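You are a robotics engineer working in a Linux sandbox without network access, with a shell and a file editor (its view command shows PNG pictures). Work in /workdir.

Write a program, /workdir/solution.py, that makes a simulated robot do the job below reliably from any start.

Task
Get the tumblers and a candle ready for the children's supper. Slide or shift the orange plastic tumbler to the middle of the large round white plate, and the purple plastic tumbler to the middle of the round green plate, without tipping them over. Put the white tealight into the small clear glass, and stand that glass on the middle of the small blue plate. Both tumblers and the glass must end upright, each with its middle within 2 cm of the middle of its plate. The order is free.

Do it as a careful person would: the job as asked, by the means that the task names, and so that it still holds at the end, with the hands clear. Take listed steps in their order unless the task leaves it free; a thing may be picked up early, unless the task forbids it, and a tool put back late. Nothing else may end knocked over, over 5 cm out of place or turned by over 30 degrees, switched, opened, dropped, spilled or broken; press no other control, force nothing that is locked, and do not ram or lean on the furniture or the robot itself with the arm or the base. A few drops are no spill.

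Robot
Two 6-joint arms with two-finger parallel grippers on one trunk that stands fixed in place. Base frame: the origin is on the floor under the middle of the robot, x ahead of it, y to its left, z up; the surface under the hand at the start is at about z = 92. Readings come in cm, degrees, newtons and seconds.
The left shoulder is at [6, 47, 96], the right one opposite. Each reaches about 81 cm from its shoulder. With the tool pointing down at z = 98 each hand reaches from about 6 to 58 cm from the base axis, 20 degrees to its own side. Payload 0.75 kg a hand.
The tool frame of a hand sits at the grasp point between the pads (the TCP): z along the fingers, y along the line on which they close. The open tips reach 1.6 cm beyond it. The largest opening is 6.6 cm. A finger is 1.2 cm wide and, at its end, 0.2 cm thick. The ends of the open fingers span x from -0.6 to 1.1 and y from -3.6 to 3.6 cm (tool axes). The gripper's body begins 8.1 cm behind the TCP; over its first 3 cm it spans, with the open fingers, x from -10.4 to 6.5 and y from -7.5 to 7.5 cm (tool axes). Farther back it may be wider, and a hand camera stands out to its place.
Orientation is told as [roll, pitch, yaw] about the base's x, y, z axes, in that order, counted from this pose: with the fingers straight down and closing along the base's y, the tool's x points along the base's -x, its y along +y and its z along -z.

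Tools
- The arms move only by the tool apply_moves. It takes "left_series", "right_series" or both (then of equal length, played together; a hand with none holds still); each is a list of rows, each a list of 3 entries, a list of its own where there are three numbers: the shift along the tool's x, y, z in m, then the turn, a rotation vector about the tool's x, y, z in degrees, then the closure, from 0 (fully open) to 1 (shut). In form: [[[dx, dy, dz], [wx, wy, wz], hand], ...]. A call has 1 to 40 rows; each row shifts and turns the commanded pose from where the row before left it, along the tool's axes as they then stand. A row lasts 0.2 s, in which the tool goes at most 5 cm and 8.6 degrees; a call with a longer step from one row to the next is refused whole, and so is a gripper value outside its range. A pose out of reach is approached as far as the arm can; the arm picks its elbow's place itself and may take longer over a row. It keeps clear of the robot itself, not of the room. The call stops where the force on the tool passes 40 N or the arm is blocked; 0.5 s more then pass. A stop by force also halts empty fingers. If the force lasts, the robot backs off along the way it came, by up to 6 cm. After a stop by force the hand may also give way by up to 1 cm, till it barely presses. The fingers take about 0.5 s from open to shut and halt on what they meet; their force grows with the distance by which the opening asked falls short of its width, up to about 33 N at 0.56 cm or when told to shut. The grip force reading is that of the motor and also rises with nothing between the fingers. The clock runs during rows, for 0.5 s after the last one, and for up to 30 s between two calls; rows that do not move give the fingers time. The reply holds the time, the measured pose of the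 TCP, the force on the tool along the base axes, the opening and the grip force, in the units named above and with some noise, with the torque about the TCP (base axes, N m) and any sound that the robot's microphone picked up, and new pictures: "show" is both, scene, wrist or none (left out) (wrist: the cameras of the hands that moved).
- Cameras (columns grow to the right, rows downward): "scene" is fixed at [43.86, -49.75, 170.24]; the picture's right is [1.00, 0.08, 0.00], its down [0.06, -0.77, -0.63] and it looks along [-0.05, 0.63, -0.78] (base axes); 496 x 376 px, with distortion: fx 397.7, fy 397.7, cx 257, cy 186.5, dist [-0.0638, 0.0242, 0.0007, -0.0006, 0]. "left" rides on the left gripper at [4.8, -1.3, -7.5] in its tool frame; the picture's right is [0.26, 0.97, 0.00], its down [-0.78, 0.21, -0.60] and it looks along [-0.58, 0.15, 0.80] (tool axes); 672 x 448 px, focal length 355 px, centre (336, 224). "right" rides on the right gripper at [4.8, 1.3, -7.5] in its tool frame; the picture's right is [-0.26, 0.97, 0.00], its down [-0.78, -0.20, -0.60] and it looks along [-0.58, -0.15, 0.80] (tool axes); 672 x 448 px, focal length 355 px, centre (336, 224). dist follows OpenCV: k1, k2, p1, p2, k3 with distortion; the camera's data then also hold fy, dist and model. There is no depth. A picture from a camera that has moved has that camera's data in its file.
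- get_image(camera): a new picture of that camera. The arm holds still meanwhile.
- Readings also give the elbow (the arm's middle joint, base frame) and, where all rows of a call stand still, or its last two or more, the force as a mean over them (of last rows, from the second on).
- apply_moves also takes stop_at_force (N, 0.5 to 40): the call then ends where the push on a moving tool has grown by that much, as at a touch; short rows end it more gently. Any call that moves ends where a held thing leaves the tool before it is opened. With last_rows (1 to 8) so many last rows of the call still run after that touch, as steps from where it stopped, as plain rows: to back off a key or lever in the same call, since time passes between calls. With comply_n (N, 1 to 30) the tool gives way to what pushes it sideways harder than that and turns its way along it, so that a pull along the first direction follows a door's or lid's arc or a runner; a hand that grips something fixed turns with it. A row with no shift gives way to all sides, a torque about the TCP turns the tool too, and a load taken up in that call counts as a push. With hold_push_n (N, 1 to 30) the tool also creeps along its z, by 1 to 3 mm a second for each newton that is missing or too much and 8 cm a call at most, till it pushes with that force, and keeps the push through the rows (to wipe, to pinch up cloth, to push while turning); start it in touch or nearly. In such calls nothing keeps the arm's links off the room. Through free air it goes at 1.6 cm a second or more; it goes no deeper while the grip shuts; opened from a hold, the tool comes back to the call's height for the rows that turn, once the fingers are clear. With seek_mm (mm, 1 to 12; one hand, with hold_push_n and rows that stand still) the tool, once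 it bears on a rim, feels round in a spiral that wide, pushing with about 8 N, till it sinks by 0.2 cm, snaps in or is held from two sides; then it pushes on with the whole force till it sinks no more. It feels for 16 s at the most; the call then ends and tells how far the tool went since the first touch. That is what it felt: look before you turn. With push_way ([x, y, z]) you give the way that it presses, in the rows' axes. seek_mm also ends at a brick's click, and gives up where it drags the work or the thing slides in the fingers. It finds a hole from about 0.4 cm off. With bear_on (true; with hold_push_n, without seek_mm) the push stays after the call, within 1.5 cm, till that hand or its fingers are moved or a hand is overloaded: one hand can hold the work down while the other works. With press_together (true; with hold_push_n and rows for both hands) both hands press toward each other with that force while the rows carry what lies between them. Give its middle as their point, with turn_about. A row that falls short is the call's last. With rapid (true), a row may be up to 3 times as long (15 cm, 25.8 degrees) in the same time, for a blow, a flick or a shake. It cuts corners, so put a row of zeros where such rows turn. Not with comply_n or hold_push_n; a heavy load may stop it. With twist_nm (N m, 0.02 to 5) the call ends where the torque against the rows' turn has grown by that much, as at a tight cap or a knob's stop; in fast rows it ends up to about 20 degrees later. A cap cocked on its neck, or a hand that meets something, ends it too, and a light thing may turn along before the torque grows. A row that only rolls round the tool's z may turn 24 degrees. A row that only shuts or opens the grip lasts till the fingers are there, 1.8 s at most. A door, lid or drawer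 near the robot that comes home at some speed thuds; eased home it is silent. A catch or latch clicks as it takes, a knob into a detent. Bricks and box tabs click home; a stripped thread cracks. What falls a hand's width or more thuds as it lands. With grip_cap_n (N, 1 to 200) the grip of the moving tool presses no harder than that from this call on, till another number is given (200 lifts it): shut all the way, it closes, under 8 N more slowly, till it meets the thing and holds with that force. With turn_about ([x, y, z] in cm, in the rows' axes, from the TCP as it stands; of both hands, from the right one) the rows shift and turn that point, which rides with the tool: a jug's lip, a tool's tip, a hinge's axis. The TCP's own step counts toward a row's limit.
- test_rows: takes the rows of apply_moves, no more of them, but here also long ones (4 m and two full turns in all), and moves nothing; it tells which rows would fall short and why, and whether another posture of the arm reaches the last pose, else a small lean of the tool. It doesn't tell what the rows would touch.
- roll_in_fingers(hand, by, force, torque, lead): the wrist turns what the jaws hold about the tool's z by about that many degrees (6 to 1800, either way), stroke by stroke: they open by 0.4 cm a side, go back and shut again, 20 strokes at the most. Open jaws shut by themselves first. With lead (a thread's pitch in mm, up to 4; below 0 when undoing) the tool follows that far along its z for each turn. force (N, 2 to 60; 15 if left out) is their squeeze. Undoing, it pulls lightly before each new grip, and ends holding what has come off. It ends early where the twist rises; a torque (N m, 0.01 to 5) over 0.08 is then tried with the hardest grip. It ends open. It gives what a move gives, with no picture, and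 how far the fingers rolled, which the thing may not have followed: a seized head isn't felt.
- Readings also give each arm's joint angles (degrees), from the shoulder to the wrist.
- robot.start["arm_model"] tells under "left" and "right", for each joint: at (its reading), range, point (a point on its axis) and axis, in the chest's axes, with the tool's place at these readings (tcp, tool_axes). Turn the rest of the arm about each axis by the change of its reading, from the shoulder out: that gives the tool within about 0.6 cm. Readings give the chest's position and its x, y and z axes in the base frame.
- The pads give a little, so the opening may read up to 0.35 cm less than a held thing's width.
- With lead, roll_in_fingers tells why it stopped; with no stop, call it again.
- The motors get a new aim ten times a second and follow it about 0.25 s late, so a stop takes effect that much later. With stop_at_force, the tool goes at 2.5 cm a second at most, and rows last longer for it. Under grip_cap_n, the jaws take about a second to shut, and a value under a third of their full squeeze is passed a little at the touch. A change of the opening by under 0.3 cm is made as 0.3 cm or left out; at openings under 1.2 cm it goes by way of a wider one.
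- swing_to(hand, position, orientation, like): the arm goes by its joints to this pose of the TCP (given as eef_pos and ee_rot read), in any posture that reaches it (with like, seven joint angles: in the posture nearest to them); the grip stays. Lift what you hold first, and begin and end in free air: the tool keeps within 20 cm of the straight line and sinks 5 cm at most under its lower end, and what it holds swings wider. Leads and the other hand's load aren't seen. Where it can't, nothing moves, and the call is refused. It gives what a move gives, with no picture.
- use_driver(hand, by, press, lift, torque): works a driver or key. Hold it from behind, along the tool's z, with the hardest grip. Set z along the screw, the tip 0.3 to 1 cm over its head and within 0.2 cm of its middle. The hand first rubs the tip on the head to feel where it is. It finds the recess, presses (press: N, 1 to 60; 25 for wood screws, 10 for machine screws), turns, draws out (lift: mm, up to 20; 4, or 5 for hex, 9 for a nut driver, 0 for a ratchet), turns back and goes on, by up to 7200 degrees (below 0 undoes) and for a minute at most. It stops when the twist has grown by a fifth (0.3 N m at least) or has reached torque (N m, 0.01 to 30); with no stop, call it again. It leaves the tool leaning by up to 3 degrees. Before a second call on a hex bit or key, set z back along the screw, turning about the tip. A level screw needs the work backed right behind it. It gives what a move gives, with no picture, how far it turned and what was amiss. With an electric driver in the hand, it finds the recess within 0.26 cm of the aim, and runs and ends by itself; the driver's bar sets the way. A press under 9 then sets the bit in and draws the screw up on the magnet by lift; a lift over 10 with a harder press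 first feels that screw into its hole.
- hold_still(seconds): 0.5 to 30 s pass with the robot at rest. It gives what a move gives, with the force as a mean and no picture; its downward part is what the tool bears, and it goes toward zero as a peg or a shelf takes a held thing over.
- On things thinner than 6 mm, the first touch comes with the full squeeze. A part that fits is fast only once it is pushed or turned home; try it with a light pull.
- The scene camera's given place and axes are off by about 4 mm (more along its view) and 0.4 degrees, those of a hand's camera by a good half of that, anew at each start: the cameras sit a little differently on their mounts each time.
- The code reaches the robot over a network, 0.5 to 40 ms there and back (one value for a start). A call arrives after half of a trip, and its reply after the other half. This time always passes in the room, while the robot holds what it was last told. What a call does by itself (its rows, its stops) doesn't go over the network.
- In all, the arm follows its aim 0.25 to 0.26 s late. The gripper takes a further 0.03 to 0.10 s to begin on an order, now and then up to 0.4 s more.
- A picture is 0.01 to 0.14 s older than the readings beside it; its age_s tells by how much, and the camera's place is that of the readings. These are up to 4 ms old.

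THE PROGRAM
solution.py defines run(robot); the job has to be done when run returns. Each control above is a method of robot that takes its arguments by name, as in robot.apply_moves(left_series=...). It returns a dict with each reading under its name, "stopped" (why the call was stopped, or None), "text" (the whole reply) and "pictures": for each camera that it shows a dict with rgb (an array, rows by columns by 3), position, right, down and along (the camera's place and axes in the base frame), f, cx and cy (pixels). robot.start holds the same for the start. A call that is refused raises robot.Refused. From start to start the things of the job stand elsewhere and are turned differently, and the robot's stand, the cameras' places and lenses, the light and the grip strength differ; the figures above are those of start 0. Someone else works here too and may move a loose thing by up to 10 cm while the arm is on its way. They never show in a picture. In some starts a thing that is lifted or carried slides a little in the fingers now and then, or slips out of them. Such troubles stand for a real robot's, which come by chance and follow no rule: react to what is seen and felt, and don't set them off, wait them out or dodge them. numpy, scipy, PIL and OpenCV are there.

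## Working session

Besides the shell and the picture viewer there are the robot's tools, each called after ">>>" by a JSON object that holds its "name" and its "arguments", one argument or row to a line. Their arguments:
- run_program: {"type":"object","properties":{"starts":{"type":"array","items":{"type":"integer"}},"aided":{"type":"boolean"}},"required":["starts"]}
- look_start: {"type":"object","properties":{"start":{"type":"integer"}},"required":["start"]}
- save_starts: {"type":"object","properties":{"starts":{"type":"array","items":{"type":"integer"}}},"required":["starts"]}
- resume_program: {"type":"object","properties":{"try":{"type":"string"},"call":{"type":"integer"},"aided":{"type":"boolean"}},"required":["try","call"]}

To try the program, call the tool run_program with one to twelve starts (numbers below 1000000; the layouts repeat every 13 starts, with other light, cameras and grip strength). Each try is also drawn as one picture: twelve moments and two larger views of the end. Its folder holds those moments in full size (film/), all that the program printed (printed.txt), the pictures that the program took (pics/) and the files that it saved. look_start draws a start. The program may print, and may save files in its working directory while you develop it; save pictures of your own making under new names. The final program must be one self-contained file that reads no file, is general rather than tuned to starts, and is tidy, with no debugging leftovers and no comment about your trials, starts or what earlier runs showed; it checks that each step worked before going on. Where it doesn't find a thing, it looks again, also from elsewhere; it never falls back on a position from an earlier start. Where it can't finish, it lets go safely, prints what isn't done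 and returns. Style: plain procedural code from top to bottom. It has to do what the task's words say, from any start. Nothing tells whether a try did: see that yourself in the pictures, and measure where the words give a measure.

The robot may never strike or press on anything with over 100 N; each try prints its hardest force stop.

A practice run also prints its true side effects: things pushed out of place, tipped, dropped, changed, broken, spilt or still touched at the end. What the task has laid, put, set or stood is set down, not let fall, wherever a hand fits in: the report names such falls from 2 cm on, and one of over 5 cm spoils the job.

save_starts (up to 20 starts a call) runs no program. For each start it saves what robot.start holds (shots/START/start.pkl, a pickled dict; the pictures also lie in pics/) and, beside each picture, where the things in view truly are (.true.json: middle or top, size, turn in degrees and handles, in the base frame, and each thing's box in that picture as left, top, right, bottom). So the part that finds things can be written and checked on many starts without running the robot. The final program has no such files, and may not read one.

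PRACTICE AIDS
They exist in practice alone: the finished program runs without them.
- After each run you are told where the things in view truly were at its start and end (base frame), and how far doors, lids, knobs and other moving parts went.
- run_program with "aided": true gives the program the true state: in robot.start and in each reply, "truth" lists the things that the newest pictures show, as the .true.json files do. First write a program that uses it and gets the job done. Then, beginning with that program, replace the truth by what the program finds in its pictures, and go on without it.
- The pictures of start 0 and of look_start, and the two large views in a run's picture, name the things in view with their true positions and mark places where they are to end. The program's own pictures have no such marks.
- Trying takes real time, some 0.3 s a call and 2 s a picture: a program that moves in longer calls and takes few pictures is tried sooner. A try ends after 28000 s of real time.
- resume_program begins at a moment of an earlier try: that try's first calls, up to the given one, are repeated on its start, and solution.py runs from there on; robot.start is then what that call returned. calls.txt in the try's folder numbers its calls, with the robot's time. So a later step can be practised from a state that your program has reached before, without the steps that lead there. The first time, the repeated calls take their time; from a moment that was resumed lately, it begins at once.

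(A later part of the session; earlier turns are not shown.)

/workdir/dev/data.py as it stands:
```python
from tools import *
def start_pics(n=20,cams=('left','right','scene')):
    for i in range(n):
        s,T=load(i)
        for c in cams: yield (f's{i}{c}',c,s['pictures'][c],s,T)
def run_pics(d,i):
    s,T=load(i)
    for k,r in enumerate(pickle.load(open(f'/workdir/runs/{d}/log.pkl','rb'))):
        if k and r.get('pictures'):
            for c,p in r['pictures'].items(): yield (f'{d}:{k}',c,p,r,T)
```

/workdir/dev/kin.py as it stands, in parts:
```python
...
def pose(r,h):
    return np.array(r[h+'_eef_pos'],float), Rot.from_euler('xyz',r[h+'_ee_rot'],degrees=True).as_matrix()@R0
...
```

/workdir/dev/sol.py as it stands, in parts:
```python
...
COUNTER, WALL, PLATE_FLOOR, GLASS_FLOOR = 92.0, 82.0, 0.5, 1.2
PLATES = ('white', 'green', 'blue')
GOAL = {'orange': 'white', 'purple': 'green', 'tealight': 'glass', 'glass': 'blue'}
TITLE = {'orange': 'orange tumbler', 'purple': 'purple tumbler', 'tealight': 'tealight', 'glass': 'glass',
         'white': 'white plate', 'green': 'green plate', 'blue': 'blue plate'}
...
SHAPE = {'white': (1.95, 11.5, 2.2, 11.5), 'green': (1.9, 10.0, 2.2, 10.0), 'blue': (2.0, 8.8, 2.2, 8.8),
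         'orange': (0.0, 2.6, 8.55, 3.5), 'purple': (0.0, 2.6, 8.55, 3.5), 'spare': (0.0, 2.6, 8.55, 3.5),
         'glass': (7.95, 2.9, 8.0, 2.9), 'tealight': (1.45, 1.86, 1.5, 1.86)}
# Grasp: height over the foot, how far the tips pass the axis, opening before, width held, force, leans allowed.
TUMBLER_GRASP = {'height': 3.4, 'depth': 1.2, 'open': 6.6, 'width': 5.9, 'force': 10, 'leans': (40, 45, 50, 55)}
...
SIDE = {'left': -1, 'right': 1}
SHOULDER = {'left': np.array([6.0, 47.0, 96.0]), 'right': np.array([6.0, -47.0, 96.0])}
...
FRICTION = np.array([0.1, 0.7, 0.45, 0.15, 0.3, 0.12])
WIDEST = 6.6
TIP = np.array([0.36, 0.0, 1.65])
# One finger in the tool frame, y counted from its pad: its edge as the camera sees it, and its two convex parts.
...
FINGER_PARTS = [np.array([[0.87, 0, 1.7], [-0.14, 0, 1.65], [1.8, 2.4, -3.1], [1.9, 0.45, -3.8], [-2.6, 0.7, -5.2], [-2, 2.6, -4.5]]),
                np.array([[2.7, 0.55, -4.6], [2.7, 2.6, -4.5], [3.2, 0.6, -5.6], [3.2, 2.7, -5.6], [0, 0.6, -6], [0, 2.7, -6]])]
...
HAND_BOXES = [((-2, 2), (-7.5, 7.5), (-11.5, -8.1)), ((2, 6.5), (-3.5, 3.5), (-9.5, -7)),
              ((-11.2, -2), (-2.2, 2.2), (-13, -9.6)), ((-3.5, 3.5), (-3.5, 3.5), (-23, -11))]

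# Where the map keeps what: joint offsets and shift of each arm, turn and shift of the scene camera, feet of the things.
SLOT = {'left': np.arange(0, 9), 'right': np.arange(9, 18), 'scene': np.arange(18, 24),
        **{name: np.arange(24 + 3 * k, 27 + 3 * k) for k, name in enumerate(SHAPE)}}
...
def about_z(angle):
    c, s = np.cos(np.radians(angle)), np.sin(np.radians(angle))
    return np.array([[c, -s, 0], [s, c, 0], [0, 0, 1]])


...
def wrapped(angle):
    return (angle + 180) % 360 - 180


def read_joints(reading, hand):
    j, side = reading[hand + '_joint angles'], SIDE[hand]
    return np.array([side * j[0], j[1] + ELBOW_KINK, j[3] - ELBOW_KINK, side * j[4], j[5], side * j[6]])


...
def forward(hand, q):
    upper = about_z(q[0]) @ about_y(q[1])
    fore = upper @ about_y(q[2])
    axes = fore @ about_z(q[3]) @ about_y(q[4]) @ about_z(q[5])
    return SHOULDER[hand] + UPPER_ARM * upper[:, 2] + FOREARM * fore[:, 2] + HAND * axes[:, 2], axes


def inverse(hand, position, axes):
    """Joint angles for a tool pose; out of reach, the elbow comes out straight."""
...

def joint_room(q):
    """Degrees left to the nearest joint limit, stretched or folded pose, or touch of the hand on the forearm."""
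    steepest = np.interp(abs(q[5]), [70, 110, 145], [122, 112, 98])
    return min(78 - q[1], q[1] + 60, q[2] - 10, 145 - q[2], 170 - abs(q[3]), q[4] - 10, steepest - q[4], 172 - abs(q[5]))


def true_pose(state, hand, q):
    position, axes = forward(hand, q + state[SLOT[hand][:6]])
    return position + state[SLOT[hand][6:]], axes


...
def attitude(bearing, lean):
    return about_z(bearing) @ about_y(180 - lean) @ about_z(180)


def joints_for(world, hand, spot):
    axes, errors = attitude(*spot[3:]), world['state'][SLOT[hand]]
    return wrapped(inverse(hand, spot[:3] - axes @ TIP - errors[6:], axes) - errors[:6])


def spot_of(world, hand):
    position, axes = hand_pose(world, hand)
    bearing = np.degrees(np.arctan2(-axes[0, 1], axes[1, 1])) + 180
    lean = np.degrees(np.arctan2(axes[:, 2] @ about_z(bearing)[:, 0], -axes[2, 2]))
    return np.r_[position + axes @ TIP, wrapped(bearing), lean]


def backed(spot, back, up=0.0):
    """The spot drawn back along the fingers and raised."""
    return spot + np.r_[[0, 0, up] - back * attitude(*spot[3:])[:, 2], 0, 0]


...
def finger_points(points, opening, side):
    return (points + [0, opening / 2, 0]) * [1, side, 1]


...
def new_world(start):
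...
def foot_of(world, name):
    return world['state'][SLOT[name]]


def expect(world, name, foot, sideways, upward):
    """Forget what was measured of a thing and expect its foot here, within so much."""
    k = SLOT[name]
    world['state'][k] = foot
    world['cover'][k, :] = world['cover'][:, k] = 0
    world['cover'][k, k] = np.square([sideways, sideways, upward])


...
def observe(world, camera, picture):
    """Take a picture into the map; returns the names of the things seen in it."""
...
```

```bash
cd /workdir; python - <<'E'
s=open('dev/sol.py').read()
a=s.index("# Grasp: height");b=s.index("SIDE = ")
s=s[:a]+'''# Grasp: height over the foot, how far the tips pass the axis, stand-off (back, up), opening before and
# after, width held, force, and the leans that suit it, best first.
TUMBLER_GRASP = {'height': 3.2, 'depth': 1.2, 'off': (6.5, 0), 'before': 6.6, 'after': 6.6, 'width': 5.9, 'force': 10,
                 'leans': (40, 45, 35)}
GRASP = {'orange': TUMBLER_GRASP, 'purple': TUMBLER_GRASP,
         'glass': {'height': 5.6, 'depth': 1.2, 'off': (6.5, 0), 'before': 6.6, 'after': 6.6, 'width': 5.7, 'force': 20,
                   'leans': (45, 50, 40, 55, 60)},
         'tealight': {'height': 0.9, 'depth': 0, 'off': (0, 3.6), 'before': 5.4, 'after': 4.2, 'width': 3.7, 'force': 12,
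                      'leans': (0, -8, 8, -15, 15, -22, 22, -28, 28)}}
TEALIGHT_DROP_HEIGHT = 6.2

'''+s[b:]
s+='''

# ---------------------------------------------------------------- clearance and planning

def hand_points(opening):
    """Points on the hand in the tool frame, and the gap that each must keep."""
    blade = FINGER_PARTS[0]
    finger = np.vstack([*FINGER_PARTS, *(blade[[0, 1, 0, 1]] + f * (blade[2:] - blade[[0, 1, 0, 1]])[[0, 2, 1, 3]] for f in (0.33, 0.67))])
    fingers = np.vstack([finger_points(finger, opening, side) for side in (-1, 1)])
    return np.vstack([fingers, BODY_POINTS]), np.r_[np.full(len(fingers), 0.2), np.full(len(BODY_POINTS), 0.9)]


def gaps(world, points, ignore, wider=0.0):
    """How far each point is from the counter, the wall and the known things."""
    least = np.minimum(points[:, 2] - COUNTER, WALL - points[:, 0])
    for name in world['known'] - set(ignore):
        foot, (high, radius) = foot_of(world, name), SHAPE[name][2:]
        out = np.linalg.norm(points[:, :2] - foot[:2], axis=1)
        if name in PLATES:
            high = np.interp(out, [0.62 * radius, 0.85 * radius], [PLATE_FLOOR, high])
        beside, above = out - radius - wider, points[:, 2] - foot[2] - high
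        least = np.minimum(least, np.hypot(np.maximum(beside, 0), np.maximum(above, 0)) + np.minimum(np.maximum(beside, above), 0))
    return least


def clearance(world, hand, q, opening=WIDEST, ignore=()):
    position, axes = true_pose(world['state'], hand, q)
    points, keep = hand_points(opening)
    return (gaps(world, position + points @ axes.T, ignore) - keep).min()


def raised(world, hand, q):
    """The pose with the whole arm lifted at the shoulder until the hand is well over the things."""
    position = true_pose(world['state'], hand, q)[0]
    rise = max(COUNTER + 15 - position[2], 0) / np.linalg.norm(position[:2] - SHOULDER[hand][:2])
    return q - [0, np.degrees(rise), 0, 0, 0, 0]


def grasp_offset(name, lean):
    """From a thing's foot to the fingertips, in axes that turn with the bearing."""
    return GRASP[name]['depth'] * attitude(0, lean)[:, 2] + [0, 0, GRASP[name]['height']]


def spot_at(foot, offset, bearing, lean):
    return np.r_[foot + about_z(bearing) @ offset, bearing, lean]


def goal_of(world, name):
    """Where a thing's foot is to be when the fingers let go."""
    return foot_of(world, GOAL[name]) + [0, 0, TEALIGHT_DROP_HEIGHT if name == 'tealight' else PLATE_FLOOR]


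def site_cost(world, hand, name, spot):
    """How awkward it is to bring the open hand to a spot and away again; infinite where it can't be done."""
    at, off = joints_for(world, hand, spot), joints_for(world, hand, backed(spot, *GRASP[name]['off']))
    room = min(joint_room(at), joint_room(off))
    if room < 0 or np.abs(at - off).max() > 35:
        return np.inf
    ignore = (name, 'glass') if name == 'tealight' and spot[2] > COUNTER + 5 else (name,)
    gap = min(clearance(world, hand, q, GRASP[name]['before'], ignore) for q in (at, off, (off + raised(world, hand, off)) / 2))
    return 6 / min(room + 1, 15) + 2 / min(gap + 0.3, 3) if gap > 0 else np.inf


def sites(world, hand, name, foot, offset, lean):
    """All workable spots that put a thing's foot at a place, each with its cost, cheapest first."""
    spots = [spot_at(foot, offset, bearing, lean) for bearing in range(-180, 180, 10)]
    costs = [site_cost(world, hand, name, spot) for spot in spots]
    return [(costs[k], spots[k]) for k in np.argsort(costs) if np.isfinite(costs[k])]


def carry_route(world, hand, name, offset, start, end, low):
    """The lowest level way between two spots that is clear for the hand and its load, with its lift, or None."""
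    shift = np.r_[end[:3] - start[:3], wrapped(end[3] - start[3]), 0]
    steps = np.linspace(0, 1, 2 + int(max(np.linalg.norm(shift[:2]) / 2, abs(shift[3]) / 15)))
    angle = np.linspace(0, 2 * np.pi, 12, endpoint=False)
    rim = np.stack([np.cos(angle), np.sin(angle), 0 * angle], -1) * SHAPE[name][1]
    load = np.vstack([rim, rim * SHAPE[name][3] / SHAPE[name][1] + [0, 0, min(SHAPE[name][2], 4)]])
    ignore = (name, 'tealight') if name == 'glass' else (name,)
    for lift in (1.0, 3.2, 5.0, 10.0):
        spots = start + steps[:, None] * shift
        spots[:, 2] = max(low, end[2]) + lift
        path = [joints_for(world, hand, spot) for spot in spots]
        if min(map(joint_room, path)) < 0 or np.abs(np.diff(path, axis=0)).max() > 35:
            return None
        feet = [spot[:3] - about_z(spot[3]) @ offset for spot in spots]
        if (gaps(world, np.vstack([foot + load for foot in feet]), ignore, wider=0.6).min() > 0.6
                and all(clearance(world, hand, q, GRASP[name]['width'], ignore) > 0.4 for q in path)):
            return spots, lift
    return None


def plan_job(world, name):
    """The hand and grasp spot that suit both taking a thing and putting it at its goal, or None."""
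    options = []
    for hand, (rank, lean) in itertools.product(SIDE, enumerate(GRASP[name]['leans'])):
        offset = grasp_offset(name, lean)
        picks = sites(world, hand, name, foot_of(world, name), offset, lean)
        places = sites(world, hand, name, goal_of(world, name), offset, lean) if picks else []
        for (pick_cost, pick), (place_cost, place) in itertools.product(picks, places):
            turn = np.abs(joints_for(world, hand, pick) - joints_for(world, hand, place)).max()
            come = np.abs(joints_for(world, hand, pick) - read_joints(world['now'], hand)).max()
            cost = pick_cost + place_cost + 0.25 * rank + 0.005 * turn + 0.003 * min(come, 100) + 0.005 * abs(wrapped(pick[3] - place[3]))
            if turn < 150:
                options.append((cost, hand, offset, pick, place))
    best, least = None, np.inf
    for cost, hand, offset, pick, place in sorted(options, key=lambda option: option[0])[:150]:
        route = carry_route(world, hand, name, offset, pick, place, pick[2]) if cost < least else None
        if route and cost + 0.5 * max(route[1] - 3.2, 0) < least:
            best, least = (hand, pick), cost + 0.5 * max(route[1] - 3.2, 0)
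    return best


# ---------------------------------------------------------------- moving

def send(robot, world, hand, rows, **options):
    """Run rows; returns whether all of them ran."""
    for first in range(0, len(rows), 40):
        world['now'] = robot.apply_moves(**{hand + '_series': rows[first:first + 40]}, **options)
        if world['now']['stopped']:
            world['aim'][hand], world['way'][hand] = read_joints(world['now'], hand), np.zeros(6)
            return False
    return True


def rows_between(hand, start, end, step, closure):
    """Rows that turn the joints evenly from start to end, none longer than step."""
    count = 1
    while True:
        poses = [forward(hand, q) for q in np.linspace(start, end, count + 1)]
        moves = [(a[1].T @ (b[0] - a[0]), Rotation.from_matrix(a[1].T @ b[1]).as_rotvec(degrees=True)) for a, b in zip(poses, poses[1:])]
        excess = max(max(np.linalg.norm(shift) / step, np.linalg.norm(turn) / 8) for shift, turn in moves)
        if excess <= 1:
            return [[(shift / 100).tolist(), turn.tolist(), closure] for shift, turn in moves]
        count = int(np.ceil(count * excess))


def follow(robot, world, hand, path, step):
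    """Take the joints through a list of poses, aiming each ahead by what its friction holds back."""
    here, aim, way, rows = read_joints(world['now'], hand), world['aim'][hand], world['way'][hand], []
    sag = np.clip(aim - here - FRICTION * way, -3, 3)
    for start, end in zip([here, *path], path):
        way = np.where(np.abs(end - start) > 0.12, np.sign(end - start), way)
        lead = sag + FRICTION * way
        if np.abs(start + lead - aim).max() > 0.05:
            rows += rows_between(hand, aim, start + lead, 3.0, world['closure'][hand])
        aim = end + lead
        rows += rows_between(hand, start + lead, aim, step, world['closure'][hand])
    world['aim'][hand], world['way'][hand] = aim, way
    return send(robot, world, hand, rows)


def is_at(world, hand, spot, within):
    """Whether the fingertips are at a spot: within so much along the closing axis, and twice that otherwise."""
    off = spot_of(world, hand) - spot
    return np.linalg.norm(about_z(-spot[3]) @ off[:3] / [2, 1, 2]) < within and abs(off[4]) < 2


def glide(robot, world, hand, spot, step=1.0, within=0.12):
    """Move to a nearby spot and correct what the soft joints leave over."""
    goal = joints_for(world, hand, spot)
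    if joint_room(goal) < -2.5 or np.abs(goal - read_joints(world['now'], hand)).max() > 60:
        return False
    for _ in range(4):
        if is_at(world, hand, spot, within):
            break
        if not follow(robot, world, hand, [goal], step):
            return False
    return True


def travel(robot, world, hand, goal):
    """Rise, and swing over the things to a high pose."""
    start = raised(world, hand, read_joints(world['now'], hand))
    share = np.linspace(0, 1, 3 + int(np.abs(goal - start).max() / 20))
    for arch in range(0, 25, 4):
        path = start + np.outer(share, goal - start) - np.outer(np.sin(np.pi * share), [0, arch, 0, 0, 0, 0])
        path[1:-1, 4] = np.minimum(path[1:-1, 4], steepest_wrist(path[1:-1, 5]))
        if min(clearance(world, hand, q) for q in path[1:-1]) > 3:
            break
    return follow(robot, world, hand, list(path), 3.5)


def park(robot, world, hand):
    """Take a hand out of the way, to its own side."""
    q = read_joints(world['now'], hand)
    goal = np.array([-4 * SIDE[hand], -24, 90, 0, 92, q[5]])
    if np.linalg.norm(forward(hand, q)[0] - forward(hand, goal)[0]) > 6:
        travel(robot, world, hand, goal)


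def reach_over(robot, world, hand, goal):
    for other in set(SIDE) - {hand}:
        park(robot, world, other)
    return travel(robot, world, hand, goal)


def stay(robot, world, hand, count=1, **options):
    return send(robot, world, hand, [[[0, 0, 0], [0, 0, 0], world['closure'][hand]]] * count, **options)


def open_to(robot, world, hand, opening):
    world['closure'][hand] = max(1 - opening / WIDEST, 0.0)
    stay(robot, world, hand, 2)


# ---------------------------------------------------------------- looking

def look(robot, world, hand):
    stay(robot, world, hand, show='wrist')
    return observe(world, hand, world['now']['pictures'][hand])


def look_from_above(robot, world):
    """Clear the scene camera's view and use it."""
    for hand in SIDE:
        park(robot, world, hand)
    return observe(world, 'scene', robot.get_image(camera='scene')['pictures']['scene'])


def look_at(robot, world, xy, height, aside=0):
    """Bring a hand's camera over a place and look; aside picks another bearing."""
    options = []
    for hand, lean, bearing in itertools.product(SIDE, (20, 35, 50, 60), range(-120, 121, 15)):
        sight = attitude(bearing, lean) @ [-0.36, 0, 0.93]
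        spot = np.r_[np.r_[xy, COUNTER] + sight * height / sight[2] + attitude(bearing, lean) @ (TIP - CAMERA), bearing, lean]
        q = joints_for(world, hand, spot)
        if joint_room(q) > 2 and clearance(world, hand, q) > 3:
            options.append((lean + 0.1 * np.abs(q - read_joints(world['now'], hand)).max(), hand, q))
    if not options:
        return set()
    _, hand, q = sorted(options, key=lambda option: option[0])[3 * aside % len(options)]
    reach_over(robot, world, hand, q)
    return look(robot, world, hand)


def lose(world, name):
    world['known'].discard(name)
    expect(world, name, foot_of(world, name), 40, 0.3)


def locate(robot, world, name):
    """Make sure that a thing is on the map: look from above, round its last place, then all over the counter."""
    if name in world['known'] or name in look_from_above(robot, world):
        return True
    last = foot_of(world, name)[:2].copy()
    for k, xy in enumerate([last, last, *itertools.product((36, 58), (-36, -18, 0, 18, 32))]):
        if name in look_at(robot, world, xy, 28 if k != 1 else 24, aside=k == 1):
            return True
    return False


# ---------------------------------------------------------------- the steps of a job

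def holds(world, hand, name):
    return abs(world['now'][hand + '_opening'] - GRASP[name]['width']) < 0.7


def come_to(robot, world, hand, name, pick):
    """Bring the open fingers round a thing in stages, looking at each; fails if the thing is not where planned."""
    grasp, offset = GRASP[name], grasp_offset(name, pick[4])
    if not reach_over(robot, world, hand, raised(world, hand, joints_for(world, hand, backed(pick, *grasp['off'])))):
        return False
    open_to(robot, world, hand, grasp['before'])
    for share, within in ((None, None), (1.0, 0.3), (0.45, 0.1)):
        for _ in range(3):
            if share:
                spot = backed(spot_at(foot_of(world, name), offset, *pick[3:]), *np.multiply(grasp['off'], share))
                if not glide(robot, world, hand, spot, 1.2, within):
                    return False
            if name not in look(robot, world, hand):
                lose(world, name)
                return False
            spot = spot_at(foot_of(world, name), offset, *pick[3:])
            if np.linalg.norm(spot[:2] - pick[:2]) > 2.5 or not share and np.isinf(site_cost(world, hand, name, spot)):
                return False
            if not share or is_at(world, hand, backed(spot, *np.multiply(grasp['off'], share)), 1.5 * within):
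                break
    return glide(robot, world, hand, spot, 0.6, 0.15)


def withdraw(robot, world, hand, name):
    """Open the fingers and draw them back from a thing."""
    open_to(robot, world, hand, GRASP[name]['after'])
    glide(robot, world, hand, backed(spot_of(world, hand), *GRASP[name]['off']), 1.0, 0.5)


def track_load(world, hand, name, offset, doubt):
    """Expect a held thing, and the tealight in a held glass, where the hand has taken it."""
    spot = spot_of(world, hand)
    foot = spot[:3] - about_z(spot[3]) @ offset
    expect(world, name, foot, doubt, doubt)
    if name == 'glass':
        expect(world, 'tealight', foot + [0, 0, GLASS_FLOOR], 1.0, 1.0)


def measure_load(robot, world, hand, name, offset):
    """Look at the held thing; returns how it now sits in the fingers, and what was seen."""
    track_load(world, hand, name, offset, 0.7)
    seen = look(robot, world, hand)
    spot = spot_of(world, hand)
    return about_z(-spot[3]) @ (spot[:3] - foot_of(world, name)), seen


def carry(robot, world, hand, name, offset, lean, low):
    """Carry the held thing over its goal, following the goal if that has moved; returns the last offset and success."""
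    for _ in range(4):
        here, route = np.r_[spot_of(world, hand)[:4], lean], None
        places = sites(world, hand, name, goal_of(world, name), offset, lean)
        for _, place in sorted(places, key=lambda site: site[0] + 0.02 * abs(wrapped(site[1][3] - here[3]))):
            route = route or carry_route(world, hand, name, offset, here, place, low)
        if not route:
            return offset, False
        goal = goal_of(world, name)
        if not (glide(robot, world, hand, route[0][0], 1.2, 0.25) and holds(world, hand, name)
                and follow(robot, world, hand, [joints_for(world, hand, spot) for spot in route[0][1:]], 1.5)
                and holds(world, hand, name)):
            return offset, False
        offset, seen = measure_load(robot, world, hand, name, offset)
        if GOAL[name] not in seen:
            observe(world, 'scene', robot.get_image(camera='scene')['pictures']['scene'])
        if np.linalg.norm(goal_of(world, name) - goal) < 1.5:
            return offset, True
    return offset, False


def lower(robot, world, hand, name, offset, lean, place):
    """Line the held thing up over a place, given as a function of the map, and lower it there."""
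    bearing = spot_of(world, hand)[3]
    up, within = (2.4, 0.1) if name == 'tealight' else (0.8, 0.25)
    for _ in range(3):
        if not glide(robot, world, hand, backed(spot_at(place(), offset, bearing, lean), 0, up), 0.8, within):
            return False
        offset, _ = measure_load(robot, world, hand, name, offset)
        if is_at(world, hand, backed(spot_at(place(), offset, bearing, lean), 0, up), 1.5 * within):
            break
    spot = spot_at(place(), offset, bearing, lean)
    if not follow(robot, world, hand, [joints_for(world, hand, backed(spot, 0, 0.3))], 0.4):
        return False
    follow(robot, world, hand, [joints_for(world, hand, backed(spot, 0, 0 if name == 'tealight' else -0.2))], 0.3)
    track_load(world, hand, name, offset, 0.7)
    return holds(world, hand, name)


def rest_level(world, name):
    """The height of what is under a thing that stands free."""
    xy = foot_of(world, name)[:2]
    if name == 'tealight' and np.linalg.norm(xy - foot_of(world, 'glass')[:2]) < 2:
        return foot_of(world, 'glass')[2] + GLASS_FLOOR
    return COUNTER + PLATE_FLOOR * any(np.linalg.norm(xy - foot_of(world, plate)[:2]) < SHAPE[plate][3] for plate in PLATES)


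def let_go(robot, world, hand, name):
    """Release a thing, draw back, and look where it stands."""
    for each in (name, 'tealight') if name == 'glass' else (name,):
        expect(world, each, np.r_[foot_of(world, each)[:2], rest_level(world, each)], 1.0, 0.1)
    withdraw(robot, world, hand, name)
    if name not in look(robot, world, hand):
        lose(world, name)


def move_thing(robot, world, name):
    """One attempt to take a thing and put it at its goal."""
    plan = plan_job(world, name)
    if plan is None:
        return
    hand, pick = plan
    if not come_to(robot, world, hand, name, pick):
        if spot_of(world, hand)[2] < COUNTER + 10:
            glide(robot, world, hand, backed(spot_of(world, hand), *GRASP[name]['off']), 1.0, 0.5)
        return
    world['closure'][hand] = 1.0
    stay(robot, world, hand, 4, grip_cap_n=GRASP[name]['force'])
    if holds(world, hand, name):
        spot, home = spot_of(world, hand), foot_of(world, name).copy()
        offset, _ = measure_load(robot, world, hand, name, about_z(-spot[3]) @ (spot[:3] - home))
        offset, arrived = carry(robot, world, hand, name, offset, spot[4], spot[2])
        if holds(world, hand, name):
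            lower(robot, world, hand, name, offset, spot[4], lambda: goal_of(world, name) if arrived else home)
        track_load(world, hand, name, offset, 0.7)
    let_go(robot, world, hand, name)


def is_done(world, name, within):
    return ({name, GOAL[name]} <= world['known']
            and np.linalg.norm(foot_of(world, name)[:2] - foot_of(world, GOAL[name])[:2]) < within)


def finish(robot, world, name):
    """Work on one thing until it is seen at its goal."""
    for attempt in range(6):
        if not (locate(robot, world, name) and locate(robot, world, GOAL[name])):
            return False
        if is_done(world, name, 1.0 if attempt < 3 and name != 'tealight' else 1.5):
            return True
        move_thing(robot, world, name)
    return is_done(world, name, 1.7)


def run(robot):
    world = new_world(robot.start)
    for camera in ('scene', 'left', 'right'):
        observe(world, camera, robot.start['pictures'][camera])
    for name in TITLE:
        locate(robot, world, name)
    for name in GOAL:
        finish(robot, world, name)
    look_from_above(robot, world)
    for name in GOAL:
        if not is_done(world, name, 1.7):
            print(f'Not done: the {TITLE[name]} is not in its place.')
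'''
s=s.replace('''def joint_room(q):
    """Degrees left to the nearest joint limit, stretched or folded pose, or touch of the hand on the forearm."""
    steepest = np.interp(abs(q[5]), [70, 110, 145], [122, 112, 98])
    return min(78 - q[1], q[1] + 60, q[2] - 10, 145 - q[2], 170 - abs(q[3]), q[4] - 10, steepest - q[4], 172 - abs(q[5]))
''','''def steepest_wrist(roll):
    """How far the wrist may bend at this roll with the hand still clear of the forearm."""
    return np.interp(np.abs(roll), [70, 110, 145], [122, 112, 98])


def joint_room(q):
    """Degrees left to the nearest joint limit or stretched or folded pose."""
    return min(78 - q[1], q[1] + 35, q[2] - 10, 145 - q[2], 170 - abs(q[3]), q[4] - 10, steepest_wrist(q[5]) - q[4], 172 - abs(q[5]))
''')
s=s.replace('''(-23, -11))]
''','''(-23, -11))]
BODY_POINTS = np.array([point for box in HAND_BOXES
                        for point in itertools.product(*(np.linspace(a, b, 2 + int((b - a) / 3)) for a, b in box))])
''').replace("TIP = np.array([0.36, 0.0, 1.65])","TIP, CAMERA = np.array([0.36, 0.0, 1.65]), np.array([4.8, 0.0, -7.5])")
open('dev/sol.py','w').write(s)
E
cat > dev/t8.py <<'E'
from data import *
import sol,time,sys
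from sol import *
np.set_printoptions(suppress=True,precision=1,linewidth=220)
for i in range(13):
    s,T=load(i);w=new_world(s)
    for n in SHAPE: w['state'][SLOT[n][:2]]=T[n][:2];w['known'].add(n)
    for n in GOAL:
        t=time.time();p=plan_job(w,n)
        if p is None: print(i,n,'NONE');continue
        h,pick=p;off=grasp_offset(n,pick[4]);pl=sites(w,h,n,goal_of(w,n),off,pick[4]);route=None
        for c,place in sorted(pl,key=lambda s:s[0]+.02*abs(wrapped(s[1][3]-pick[3]))):
            route=carry_route(w,h,n,off,pick,place,pick[2])
            if route: break
        print(i,n[:3],h[0],f'{time.time()-t:.1f}s',pick[3:],place[3],'cost',round(site_cost(w,h,n,pick),1),round(c,1),'lift',route[1],joints_for(w,h,pick).round(),joints_for(w,h,place).round())
        w['state'][SLOT[n][:2]]=goal_of(w,n)[:2]
E
cd dev; OMP_NUM_THREADS=1 python t8.py
```

```text
0 ora l 0.8s [50. 40.] 50.0 cost 1.4 1.4 lift 1.0 [-50.  34.  75.  40.  81.  70.] [-46.  28.  85.  41.  76.  70.]
0 pur r 0.6s [130.  40.] 130.0 cost 1.4 1.4 lift 1.0 [26. 47. 53. 39. 90. 73.] [23. 44. 59. 38. 91. 69.]
0 tea l 0.8s [130. -22.] 130.0 cost 3.0 1.2 lift 3.2 [-46.  30.  78.  -2.  50.   5.] [-54.  50.  33.   2.  75.  -4.]
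0 gla l 0.4s [-20.  55.] -20.0 cost 1.9 1.5 lift 3.2 [-65.  40.  70.  60.  42.  98.] [-41.  65.  24.  27.  41. 146.]
1 ora r 0.7s [110.  40.] 110.0 cost 1.4 1.4 lift 1.0 [ 40.  50.  49.  40.  70. 100.] [ 44.  58.  33.  38.  74. 107.]
1 pur r 1.0s [120.  40.] 120.0 cost 1.4 1.4 lift 1.0 [-2. 29. 83. 33. 91. 52.] [-6. 30. 82. 31. 93. 49.]
1 tea r 3.4s [170.   0.] 170.0 cost 2.5 1.1 lift 3.2 [46. 39. 61.  0. 80. 56.] [45. 10. 90.  0. 80. 55.]
1 gla r 0.7s [-10.  45.] -10.0 cost 1.1 1.1 lift 3.2 [ 71.   6. 114. -51.  63. -74.] [  29.   49.   49.  -35.   50. -126.]
2 ora l 0.7s [30. 40.] 30.0 cost 1.5 1.4 lift 1.0 [-56.  31.  80.  43.  71.  79.] [-53.  25.  90.  44.  67.  79.]
2 pur r 0.8s [130.  40.] 130.0 cost 1.4 1.4 lift 1.0 [22. 39. 67. 38. 89. 66.] [18. 37. 71. 37. 90. 62.]
2 tea l 1.3s [130. -15.] 130.0 cost 2.8 1.3 lift 3.2 [-69.  45.  52.   5.  69. -20.] [-47.  50.  32.  -1.  83.   3.]
2 glass NONE
3 ora l 0.7s [40. 40.] 40.0 cost 1.4 1.4 lift 1.0 [-60.  48.  52.  39.  89.  75.] [-58.  40.  66.  40.  83.  74.]
3 pur r 0.8s [130.  40.] 130.0 cost 1.4 1.4 lift 1.0 [14. 35. 74. 35. 91. 58.] [ 9. 34. 76. 34. 93. 54.]
3 tea r 2.5s [140.   0.] 140.0 cost 2.5 1.3 lift 3.2 [54. 25. 82.  0. 72. 94.] [41. 49. 33.  0. 99. 81.]
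3 gla r 0.4s [20. 50.] 20.0 cost 1.2 1.1 lift 3.2 [  50.   22.   95.  -55.   28. -108.] [  38.   61.   28.  -20.   44. -154.]
4 ora l 0.7s [30. 40.] 30.0 cost 1.5 1.4 lift 1.0 [-49.  20.  97.  45.  63.  80.] [-44.  14. 105.  47.  58.  82.]
4 pur r 0.5s [130.  40.] 130.0 cost 1.4 1.4 lift 1.0 [31. 47. 54. 39. 88. 76.] [27. 44. 60. 39. 88. 72.]
4 tea l 1.8s [-150.    0.] -150.0 cost 2.5 1.1 lift 3.2 [-44.  32.  73.   0.  76. -74.] [-58.  31.  62.   0.  87. -88.]
4 gla l 0.5s [-10.  45.] -10.0 cost 1.1 1.1 lift 3.2 [-75.  20.  96.  52.  55.  87.] [-38.  59.  30.  24.  52. 144.]
5 ora l 0.5s [40. 40.] 40.0 cost 1.4 1.4 lift 1.0 [-47.  21.  96.  44.  68.  74.] [-42.  15. 103.  45.  63.  76.]
5 pur r 0.5s [130.  40.] 130.0 cost 1.4 1.4 lift 1.0 [33. 50. 48. 40. 88. 79.] [30. 46. 55. 39. 88. 75.]
5 tea l 2.1s [120.   0.] 120.0 cost 2.5 1.1 lift 3.2 [-61.  31.  74.   0.  75.  -1.] [-41.  45.  39.   0.  96.  19.]
5 gla l 0.3s [-10.  45.] -10.0 cost 1.1 1.1 lift 3.2 [-53.  23.  91.  48.  40. 107.] [-33.  54.  40.  23.  46. 147.]
6 ora l 0.5s [50. 40.] 50.0 cost 1.4 1.4 lift 1.0 [-52.  33.  78.  39.  82.  68.] [-48.  27.  87.  41.  77.  68.]
6 pur r 0.6s [130.  40.] 130.0 cost 1.4 1.4 lift 1.0 [27. 43. 60. 39. 88. 71.] [24. 40. 65. 38. 88. 67.]
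6 tea l 1.9s [130.  -8.] 130.0 cost 2.7 1.1 lift 3.2 [-61.  27.  80.   2.  65. -12.] [-66.  41.  46.   2.  85. -16.]
6 gla l 0.7s [-10.  45.] -10.0 cost 1.1 1.1 lift 3.2 [-80.  34.  74.  48.  63.  90.] [-48.  55.  37.  32.  54. 131.]
7 ora r 0.6s [70. 40.] 70.0 cost 1.4 1.4 lift 1.0 [ 46.  34.  76.  26.  36. 139.] [ 50.  41.  65.  21.  38. 147.]
7 pur r 0.8s [120.  40.] 120.0 cost 1.4 1.4 lift 1.0 [-3. 30. 83. 33. 92. 51.] [-8. 30. 82. 31. 94. 47.]
7 tea r 3.3s [-120.    0.] -120.0 cost 2.5 1.1 lift 3.2 [54. 22. 87.  0. 71. -6.] [ 32.  29.  64.   0.  86. -28.]
7 gla r 0.6s [-10.  45.] -10.0 cost 1.1 1.1 lift 3.2 [ 48.  16. 101. -53.  49. -91.] [  38.   37.   68.  -44.   50. -110.]
8 ora r 1.0s [70. 40.] 70.0 cost 1.4 1.4 lift 1.0 [ 49.  29.  84.  26.  32. 141.] [ 52.  35.  74.  20.  34. 149.]
8 pur r 1.3s [120.  40.] 120.0 cost 1.4 1.4 lift 1.0 [-5. 24. 91. 32. 90. 48.] [-10.  25.  90.  30.  93.  44.]
8 tea r 4.6s [-120.    0.] -120.0 cost 2.5 1.1 lift 3.2 [ 49.  10. 103.   0.  67. -11.] [ 34.  20.  77.   0.  83. -26.]
8 gla r 0.6s [-10.  45.] -10.0 cost 1.1 1.1 lift 3.2 [ 53.   9. 110. -54.  51. -86.] [  38.   32.   76.  -45.   48. -107.]
9 ora r 0.7s [100.  40.] 100.0 cost 1.4 1.4 lift 1.0 [ 41.  44.  58.  39.  61. 106.] [ 44.  52.  46.  37.  63. 113.]
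9 pur r 0.8s [120.  40.] 120.0 cost 1.4 1.4 lift 1.0 [-2. 30. 83. 33. 91. 52.] [-6. 30. 82. 31. 94. 48.]
9 tea r 3.0s [-140.    0.] -140.0 cost 2.5 1.1 lift 3.2 [47. 27. 80.  0. 73.  7.] [35. 21. 76.  0. 83. -5.]
9 gla r 0.7s [10. 45.] 10.0 cost 1.1 1.1 lift 3.2 [  47.    3.  116.  -52.   33. -105.] [  35.   33.   75.  -32.   34. -134.]
10 ora l 0.7s [40. 40.] 40.0 cost 1.4 1.4 lift 1.0 [-62.  53.  43.  39.  93.  77.] [-59.  44.  60.  40.  86.  74.]
10 pur r 0.8s [130.  40.] 130.0 cost 1.4 1.4 lift 1.0 [11. 34. 76. 34. 92. 55.] [ 7. 33. 77. 33. 94. 52.]
10 tea r 3.1s [-140.    0.] -140.0 cost 2.5 1.1 lift 3.2 [53. 33. 70.  0. 76. 13.] [41. 37. 52.  0. 91.  1.]
10 gla r 0.4s [20. 55.] 20.0 cost 1.9 1.6 lift 3.2 [ 51.  15. 109. -78.  26. -84.] [  38.   66.   21.  -22.   41. -152.]
11 ora r 0.5s [40. 40.] 40.0 cost 1.5 1.4 lift 1.0 [  53.   44.   59.  -13.   38. -160.] [  55.   53.   44.  -14.   45. -158.]
11 pur r 0.8s [110.  40.] 110.0 cost 1.4 1.4 lift 1.0 [-0. 35. 75. 37. 87. 62.] [-4. 35. 75. 36. 90. 59.]
11 tea r 2.1s [-180.    0.] -180.0 cost 2.5 1.1 lift 3.2 [48. 28. 79.  0. 73. 48.] [40. 32. 60.  0. 88. 40.]
11 gla r 0.6s [10. 45.] 10.0 cost 1.1 1.1 lift 3.2 [  52.   14.  103.  -51.   38. -103.] [  35.   42.   61.  -29.   39. -138.]
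12 ora r 0.7s [100.  40.] 100.0 cost 1.4 1.4 lift 1.0 [ 44.  49.  50.  38.  62. 111.] [ 47.  58.  34.  34.  66. 119.]
12 pur r 0.9s [120.  40.] 120.0 cost 1.4 1.4 lift 1.0 [ 2. 29. 83. 35. 89. 55.] [-2. 29. 83. 33. 91. 51.]
12 tea r 2.0s [-130.    0.] -130.0 cost 2.5 1.1 lift 3.2 [54. 37. 65.  0. 79.  4.] [49. 21. 76.  0. 83. -1.]
12 gla r 0.7s [10. 45.] 10.0 cost 1.1 1.1 lift 3.2 [ 67.   8. 111. -54.  47. -90.] [  31.   51.   45.  -21.   43. -149.]
```

```bash
cd /workdir; python - <<'E'
s=open('dev/sol.py').read()
s=s.replace('''def joints_for(world, hand, spot):
    axes, errors = attitude(*spot[3:]), world['state'][SLOT[hand]]
    return wrapped(inverse(hand, spot[:3] - axes @ TIP - errors[6:], axes) - errors[:6])
''','''def joints_for(world, hand, spot):
    """The joint readings that put a hand at a spot; at the end of its reach it leans a little more."""
    errors = world['state'][SLOT[hand]]
    for more in np.arange(0, 4.5, 0.5):
        axes = attitude(spot[3], spot[4] + more * np.sign(spot[4]))
        q = wrapped(inverse(hand, spot[:3] - axes @ TIP - errors[6:], axes) - errors[:6])
        if q[2] > 14:
            break
    return q
''')
s=s.replace("and abs(off[4]) < 2","and abs(off[4]) < 5")
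s=s.replace("""{'height': 5.6, 'depth': 1.2,""","""{'height': 6.1, 'depth': 1.0,""").replace("(45, 50, 40, 55, 60)","(45, 50, 40, 54, 57, 60)")
s=s.replace("""    return 6 / min(room + 1, 15) + 2 / min(gap + 0.3, 3) if gap > 0 else np.inf""","""    across = abs(np.sin(np.radians(spot[3] - at[0])))
    return 6 / min(room + 1, 15) + 2 / min(gap + 0.3, 3) + 0.5 * across if gap > 0 else np.inf""")
open('dev/sol.py','w').write(s)
E
cd dev; sed -i 's/^for i in range(13):/for i,sh in [(i,0) for i in range(13)]+[(2,1),(2,1.7),(10,1.5),(0,1.5)]:/; s/^    for n in GOAL:/    w["state"][6:8]=-sh*np.array([.8,-.6]);w["state"][15:17]=-sh*np.array([.8,.6])\n    for n in GOAL:/' t8.py; OMP_NUM_THREADS=1 python t8.py
```

```text
0 ora l 0.7s [-20.  40.] -20.0 cost 1.8 1.6 lift 1.0 [-38.  12. 108.  29.  25. 139.] [-31.   7. 113.  20.  21. 152.]
0 pur r 0.8s [50. 40.] 50.0 cost 1.5 1.5 lift 1.0 [ 38.  20.  97.  18.  25. 154.] [ 34.  17. 101.  25.  25. 145.]
0 tea l 1.8s [130. -22.] 130.0 cost 3.1 1.3 lift 3.2 [-46.  30.  78.  -2.  50.   5.] [-54.  50.  33.   2.  75.  -4.]
0 gla l 1.6s [-60.  50.] -50.0 cost 1.2 1.7 lift 3.2 [ -52.   34.   77.  -18.   21. -158.] [ -33.   67.   16.  -18.   49. -157.]
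1 ora r 1.0s [40. 40.] 40.0 cost 1.5 1.5 lift 1.0 [  56.   35.   74.  -19.   33. -152.] [  59.   43.   62.  -19.   39. -150.]
1 pur r 1.0s [30. 40.] 30.0 cost 1.7 1.6 lift 1.0 [  9.  -2. 123.  34.  25. 132.] [  1.  -2. 123.  40.  29. 121.]
1 tea r 3.7s [-130.    0.] -130.0 cost 2.5 1.1 lift 3.2 [46. 39. 60.  0. 80. -4.] [46. 11. 90.  0. 80. -4.]
1 gla r 1.6s [20. 45.] 10.0 cost 1.4 1.2 lift 3.2 [  63.   -8.  126.  -51.   38. -103.] [  24.   43.   58.  -17.   36. -157.]
2 ora l 0.9s [-30.  40.] -30.0 cost 1.7 1.7 lift 1.0 [-43.  14. 105.  22.  23. 149.] [-37.   9. 111.  13.  21. 162.]
2 pur r 1.0s [50. 40.] 50.0 cost 1.5 1.6 lift 1.0 [ 33.  12. 107.  27.  24. 142.] [ 28.  10. 111.  34.  26. 132.]
2 tea l 1.8s [120. -15.] 130.0 cost 2.9 1.4 lift 3.2 [-68.  45.  53.   2.  68.  -8.] [-47.  50.  32.  -1.  83.   3.]
2 gla r 1.0s [60. 54.] 40.0 cost 1.9 2.0 lift 3.2 [ 50.  40.  68.  25.  20. 150.] [ 32.  69.  15.  10.  41. 167.]
3 ora l 0.7s [-30.  40.] -30.0 cost 1.7 1.5 lift 1.0 [-51.  23.  93.  28.  29. 138.] [-46.  17. 101.  25.  25. 144.]
3 pur r 0.6s [40. 40.] 40.0 cost 1.6 1.5 lift 1.0 [ 26.   5. 116.  25.  22. 146.] [ 19.   3. 118.  33.  24. 133.]
3 tea r 2.2s [-130.   -8.] -130.0 cost 2.7 1.1 lift 3.2 [55. 21. 89. -1. 62.  6.] [41. 41. 47.  1. 85. -9.]
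3 gla r 1.0s [20. 50.] 20.0 cost 1.3 1.2 lift 3.2 [  50.   21.   95.  -54.   28. -109.] [  38.   61.   28.  -19.   44. -154.]
4 ora l 0.6s [-20.  40.] -20.0 cost 1.8 1.7 lift 1.0 [-35.   5. 115.  27.  22. 143.] [-27.   1. 120.  14.  20. 161.]
4 pur r 1.2s [60. 40.] 60.0 cost 1.5 1.6 lift 1.0 [ 40.  22.  94.  27.  28. 141.] [ 37.  19.  99.  32.  29. 133.]
4 tea l 2.0s [120.   0.] 120.0 cost 2.6 1.1 lift 3.2 [-45.  32.  72.   0.  76.  15.] [-58.  31.  61.   0.  87.   2.]
4 gla l 1.0s [-40.  45.] -20.0 cost 1.3 1.2 lift 3.2 [-67.  10. 108.  43.  28. 121.] [-35.  55.  36.  15.  46. 159.]
5 ora l 0.6s [-10.  40.] -10.0 cost 1.9 1.5 lift 1.0 [-36.   4. 116.  38.  27. 125.] [-28.   0. 121.  30.  23. 139.]
5 pur r 0.7s [60. 40.] 60.0 cost 1.5 1.5 lift 1.0 [ 43.  25.  90.  23.  28. 146.] [ 40.  21.  95.  28.  28. 139.]
5 tea l 2.5s [120.   0.] 120.0 cost 2.5 1.2 lift 3.2 [-61.  31.  74.   0.  75.  -1.] [-41.  45.  39.   0.  96.  19.]
5 gla l 1.0s [-30.  45.] -20.0 cost 1.2 1.4 lift 3.2 [-46.  18.  97.  29.  24. 142.] [-31.  51.  43.  11.  42. 164.]
6 ora l 0.6s [-20.  40.] -20.0 cost 1.8 1.6 lift 1.0 [-41.   9. 111.  32.  25. 134.] [-34.   5. 116.  25.  22. 146.]
6 pur r 0.6s [50. 40.] 50.0 cost 1.5 1.5 lift 1.0 [ 40.  17. 101.  17.  23. 157.] [ 35.  14. 105.  24.  24. 147.]
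6 tea l 1.7s [120.  -8.] 120.0 cost 2.7 1.1 lift 3.2 [-60.  27.  80.   0.  65.  -0.] [-65.  41.  47.   1.  85.  -5.]
6 gla l 1.2s [-50.  45.] -30.0 cost 1.2 1.2 lift 3.2 [-71.  21.  93.  33.  27. 135.] [-43.  49.  47.  14.  40. 160.]
7 ora r 0.7s [40. 40.] 40.0 cost 1.5 1.5 lift 1.0 [  55.   33.   77.  -18.   32. -153.] [  58.   40.   65.  -19.   37. -150.]
7 pur r 0.6s [30. 40.] 30.0 cost 1.7 1.6 lift 1.0 [  6.  -2. 123.  37.  26. 127.] [ -2.  -2. 123.  42.  30. 117.]
7 tea r 2.5s [-130.    0.] -130.0 cost 2.5 1.2 lift 3.2 [54. 22. 87.  0. 71.  4.] [ 32.  29.  64.   0.  86. -18.]
7 gla r 0.9s [20. 45.] 20.0 cost 1.3 1.2 lift 3.2 [  38.    7.  111.  -34.   22. -135.] [  30.   30.   79.  -15.   27. -160.]
8 ora r 0.7s [70. 40.] 70.0 cost 1.6 1.5 lift 1.0 [ 49.  29.  84.  26.  32. 141.] [ 52.  35.  74.  20.  34. 149.]
8 pur r 0.7s [130.  40.] 130.0 cost 1.7 1.7 lift 1.0 [-3. 27. 87. 28. 95. 42.] [-7. 28. 86. 26. 97. 39.]
8 tea r 2.4s [-130.    0.] -130.0 cost 2.5 1.2 lift 3.2 [ 49.  10. 103.   0.  67.  -1.] [ 34.  20.  77.   0.  83. -16.]
8 gla r 1.1s [20. 45.] 20.0 cost 1.3 1.2 lift 3.2 [  41.   -1.  119.  -39.   24. -128.] [  30.   25.   86.  -16.   25. -159.]
9 ora r 1.0s [40. 40.] 40.0 cost 1.5 1.5 lift 1.0 [  56.   35.   75.  -19.   33. -152.] [  59.   42.   63.  -19.   38. -150.]
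9 pur r 0.7s [30. 40.] 30.0 cost 1.7 1.6 lift 1.0 [  8.  -2. 123.  35.  25. 131.] [  0.  -2. 123.  41.  29. 119.]
9 tea r 3.2s [-140.    0.] -140.0 cost 2.6 1.1 lift 3.2 [47. 27. 80.  0. 73.  7.] [35. 21. 76.  0. 83. -5.]
9 gla r 1.4s [20. 45.] 20.0 cost 1.3 1.2 lift 3.2 [  43.   -0.  118.  -41.   25. -125.] [  32.   31.   77.  -18.   29. -156.]
10 ora r 0.7s [70. 40.] 70.0 cost 1.5 1.6 lift 1.0 [ 53.  49.  50.  16.  43. 156.] [ 56.  60.  31.  11.  51. 162.]
10 pur r 0.8s [40. 40.] 40.0 cost 1.6 1.6 lift 1.0 [ 21.   4. 117.  31.  24. 137.] [ 15.   2. 119.  38.  27. 126.]
10 tea r 2.8s [-130.    0.] -130.0 cost 2.5 1.1 lift 3.2 [53. 33. 70.  0. 76.  3.] [41. 37. 52.  0. 91. -9.]
10 gla r 1.1s [20. 54.] 20.0 cost 1.6 1.5 lift 3.2 [ 51.  14. 108. -72.  26. -90.] [  38.   67.   19.  -21.   44. -154.]
11 ora r 0.8s [40. 40.] 40.0 cost 1.6 1.5 lift 1.0 [  53.   44.   59.  -13.   38. -160.] [  55.   53.   44.  -14.   45. -158.]
11 pur r 0.7s [30. 40.] 30.0 cost 1.6 1.6 lift 1.0 [ 11.   8. 113.  30.  24. 137.] [  5.   7. 114.  37.  27. 126.]
11 tea r 1.8s [-180.    0.] -180.0 cost 2.9 1.4 lift 3.2 [48. 28. 79.  0. 73. 48.] [40. 32. 60.  0. 88. 40.]
11 gla r 1.1s [20. 45.] 20.0 cost 1.3 1.2 lift 3.2 [  49.   11.  106.  -44.   29. -118.] [  32.   39.   63.  -16.   34. -158.]
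12 ora r 0.7s [40. 40.] 40.0 cost 1.6 1.5 lift 1.0 [  58.   40.   67.  -19.   37. -150.] [  61.   48.   53.  -19.   43. -150.]
12 pur r 1.0s [40. 40.] 40.0 cost 1.7 1.7 lift 1.0 [ 10.   1. 120.  41.  29. 119.] [  3.  -0. 121.  45.  33. 111.]
12 tea r 2.0s [-130.    0.] -130.0 cost 2.5 1.1 lift 3.2 [54. 37. 65.  0. 79.  4.] [49. 21. 76.  0. 83. -1.]
12 gla r 1.5s [60. 45.] 60.0 cost 1.3 1.4 lift 3.2 [ 43.  -1. 119.  34.  22. 136.] [ 18.  57.  32.  34.  59. 128.]
2 ora l 0.8s [-30.  40.] -30.0 cost 1.7 1.7 lift 1.0 [-43.  16. 103.  21.  24. 150.] [-37.  11. 109.  13.  21. 162.]
2 pur r 0.9s [50. 40.] 50.0 cost 1.5 1.6 lift 1.0 [ 33.  14. 105.  27.  25. 142.] [ 28.  11. 108.  33.  26. 133.]
2 tea l 2.2s [120. -15.] 130.0 cost 2.9 1.5 lift 3.2 [-67.  47.  49.   2.  69.  -8.] [-47.  54.  25.  -1.  86.   3.]
2 gla r 1.4s [110.  60.] 40.0 cost 4.3 2.6 lift 3.2 [ 37.  68.  20.  59.  76. 100.] [ 32.  70.  17.  13.  35. 165.]
2 ora l 0.8s [-30.  40.] -30.0 cost 1.7 1.7 lift 1.0 [-43.  17. 101.  21.  24. 151.] [-37.  12. 108.  13.  21. 162.]
2 pur r 0.8s [50. 40.] 50.0 cost 1.5 1.6 lift 1.0 [ 33.  15. 103.  26.  25. 143.] [ 28.  12. 107.  32.  26. 134.]
2 tea l 1.5s [120. -15.] 120.0 cost 2.9 1.7 lift 3.2 [-67.  48.  46.   2.  70.  -7.] [-45.  58.  17.  -4.  91.  14.]
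2 gla r 1.1s [30. 60.] 30.0 cost 3.9 6.6 lift 3.2 [  60.   46.   63.  -61.   29. -107.] [  35.   71.   15.   -8.   32. -171.]
10 ora l 0.6s [-30.  40.] -30.0 cost 1.8 1.5 lift 1.0 [-52.  28.  85.  28.  32. 139.] [-48.  22.  94.  26.  28. 143.]
10 pur r 0.5s [40. 40.] 40.0 cost 1.6 1.6 lift 1.0 [ 22.   6. 114.  30.  24. 139.] [ 16.   4. 117.  36.  26. 128.]
10 tea r 3.1s [-130.    0.] -130.0 cost 2.5 1.1 lift 3.2 [53. 36. 66.  0. 78.  3.] [ 40.  41.  46.   0.  93. -10.]
10 gla r 1.4s [20. 57.] 20.0 cost 2.1 2.6 lift 3.2 [ 51.  16. 107. -81.  26. -81.] [  38.   70.   14.  -24.   41. -152.]
0 ora l 0.9s [-20.  40.] -20.0 cost 1.8 1.5 lift 1.0 [-38.  14. 105.  28.  25. 140.] [-32.  10. 110.  20.  22. 152.]
0 pur r 0.9s [50. 40.] 50.0 cost 1.5 1.5 lift 1.0 [ 38.  23.  93.  18.  26. 155.] [ 34.  19.  98.  24.  26. 146.]
0 tea l 1.7s [130. -22.] 130.0 cost 3.1 1.6 lift 3.2 [-46.  33.  74.  -2.  51.   5.] [-54.  56.  22.   1.  80.  -4.]
0 gla l 0.9s [-30.  54.] -30.0 cost 1.6 2.0 lift 3.2 [-62.  39.  71.  52.  32. 112.] [-38.  69.  15.  10.  43. 168.]
```

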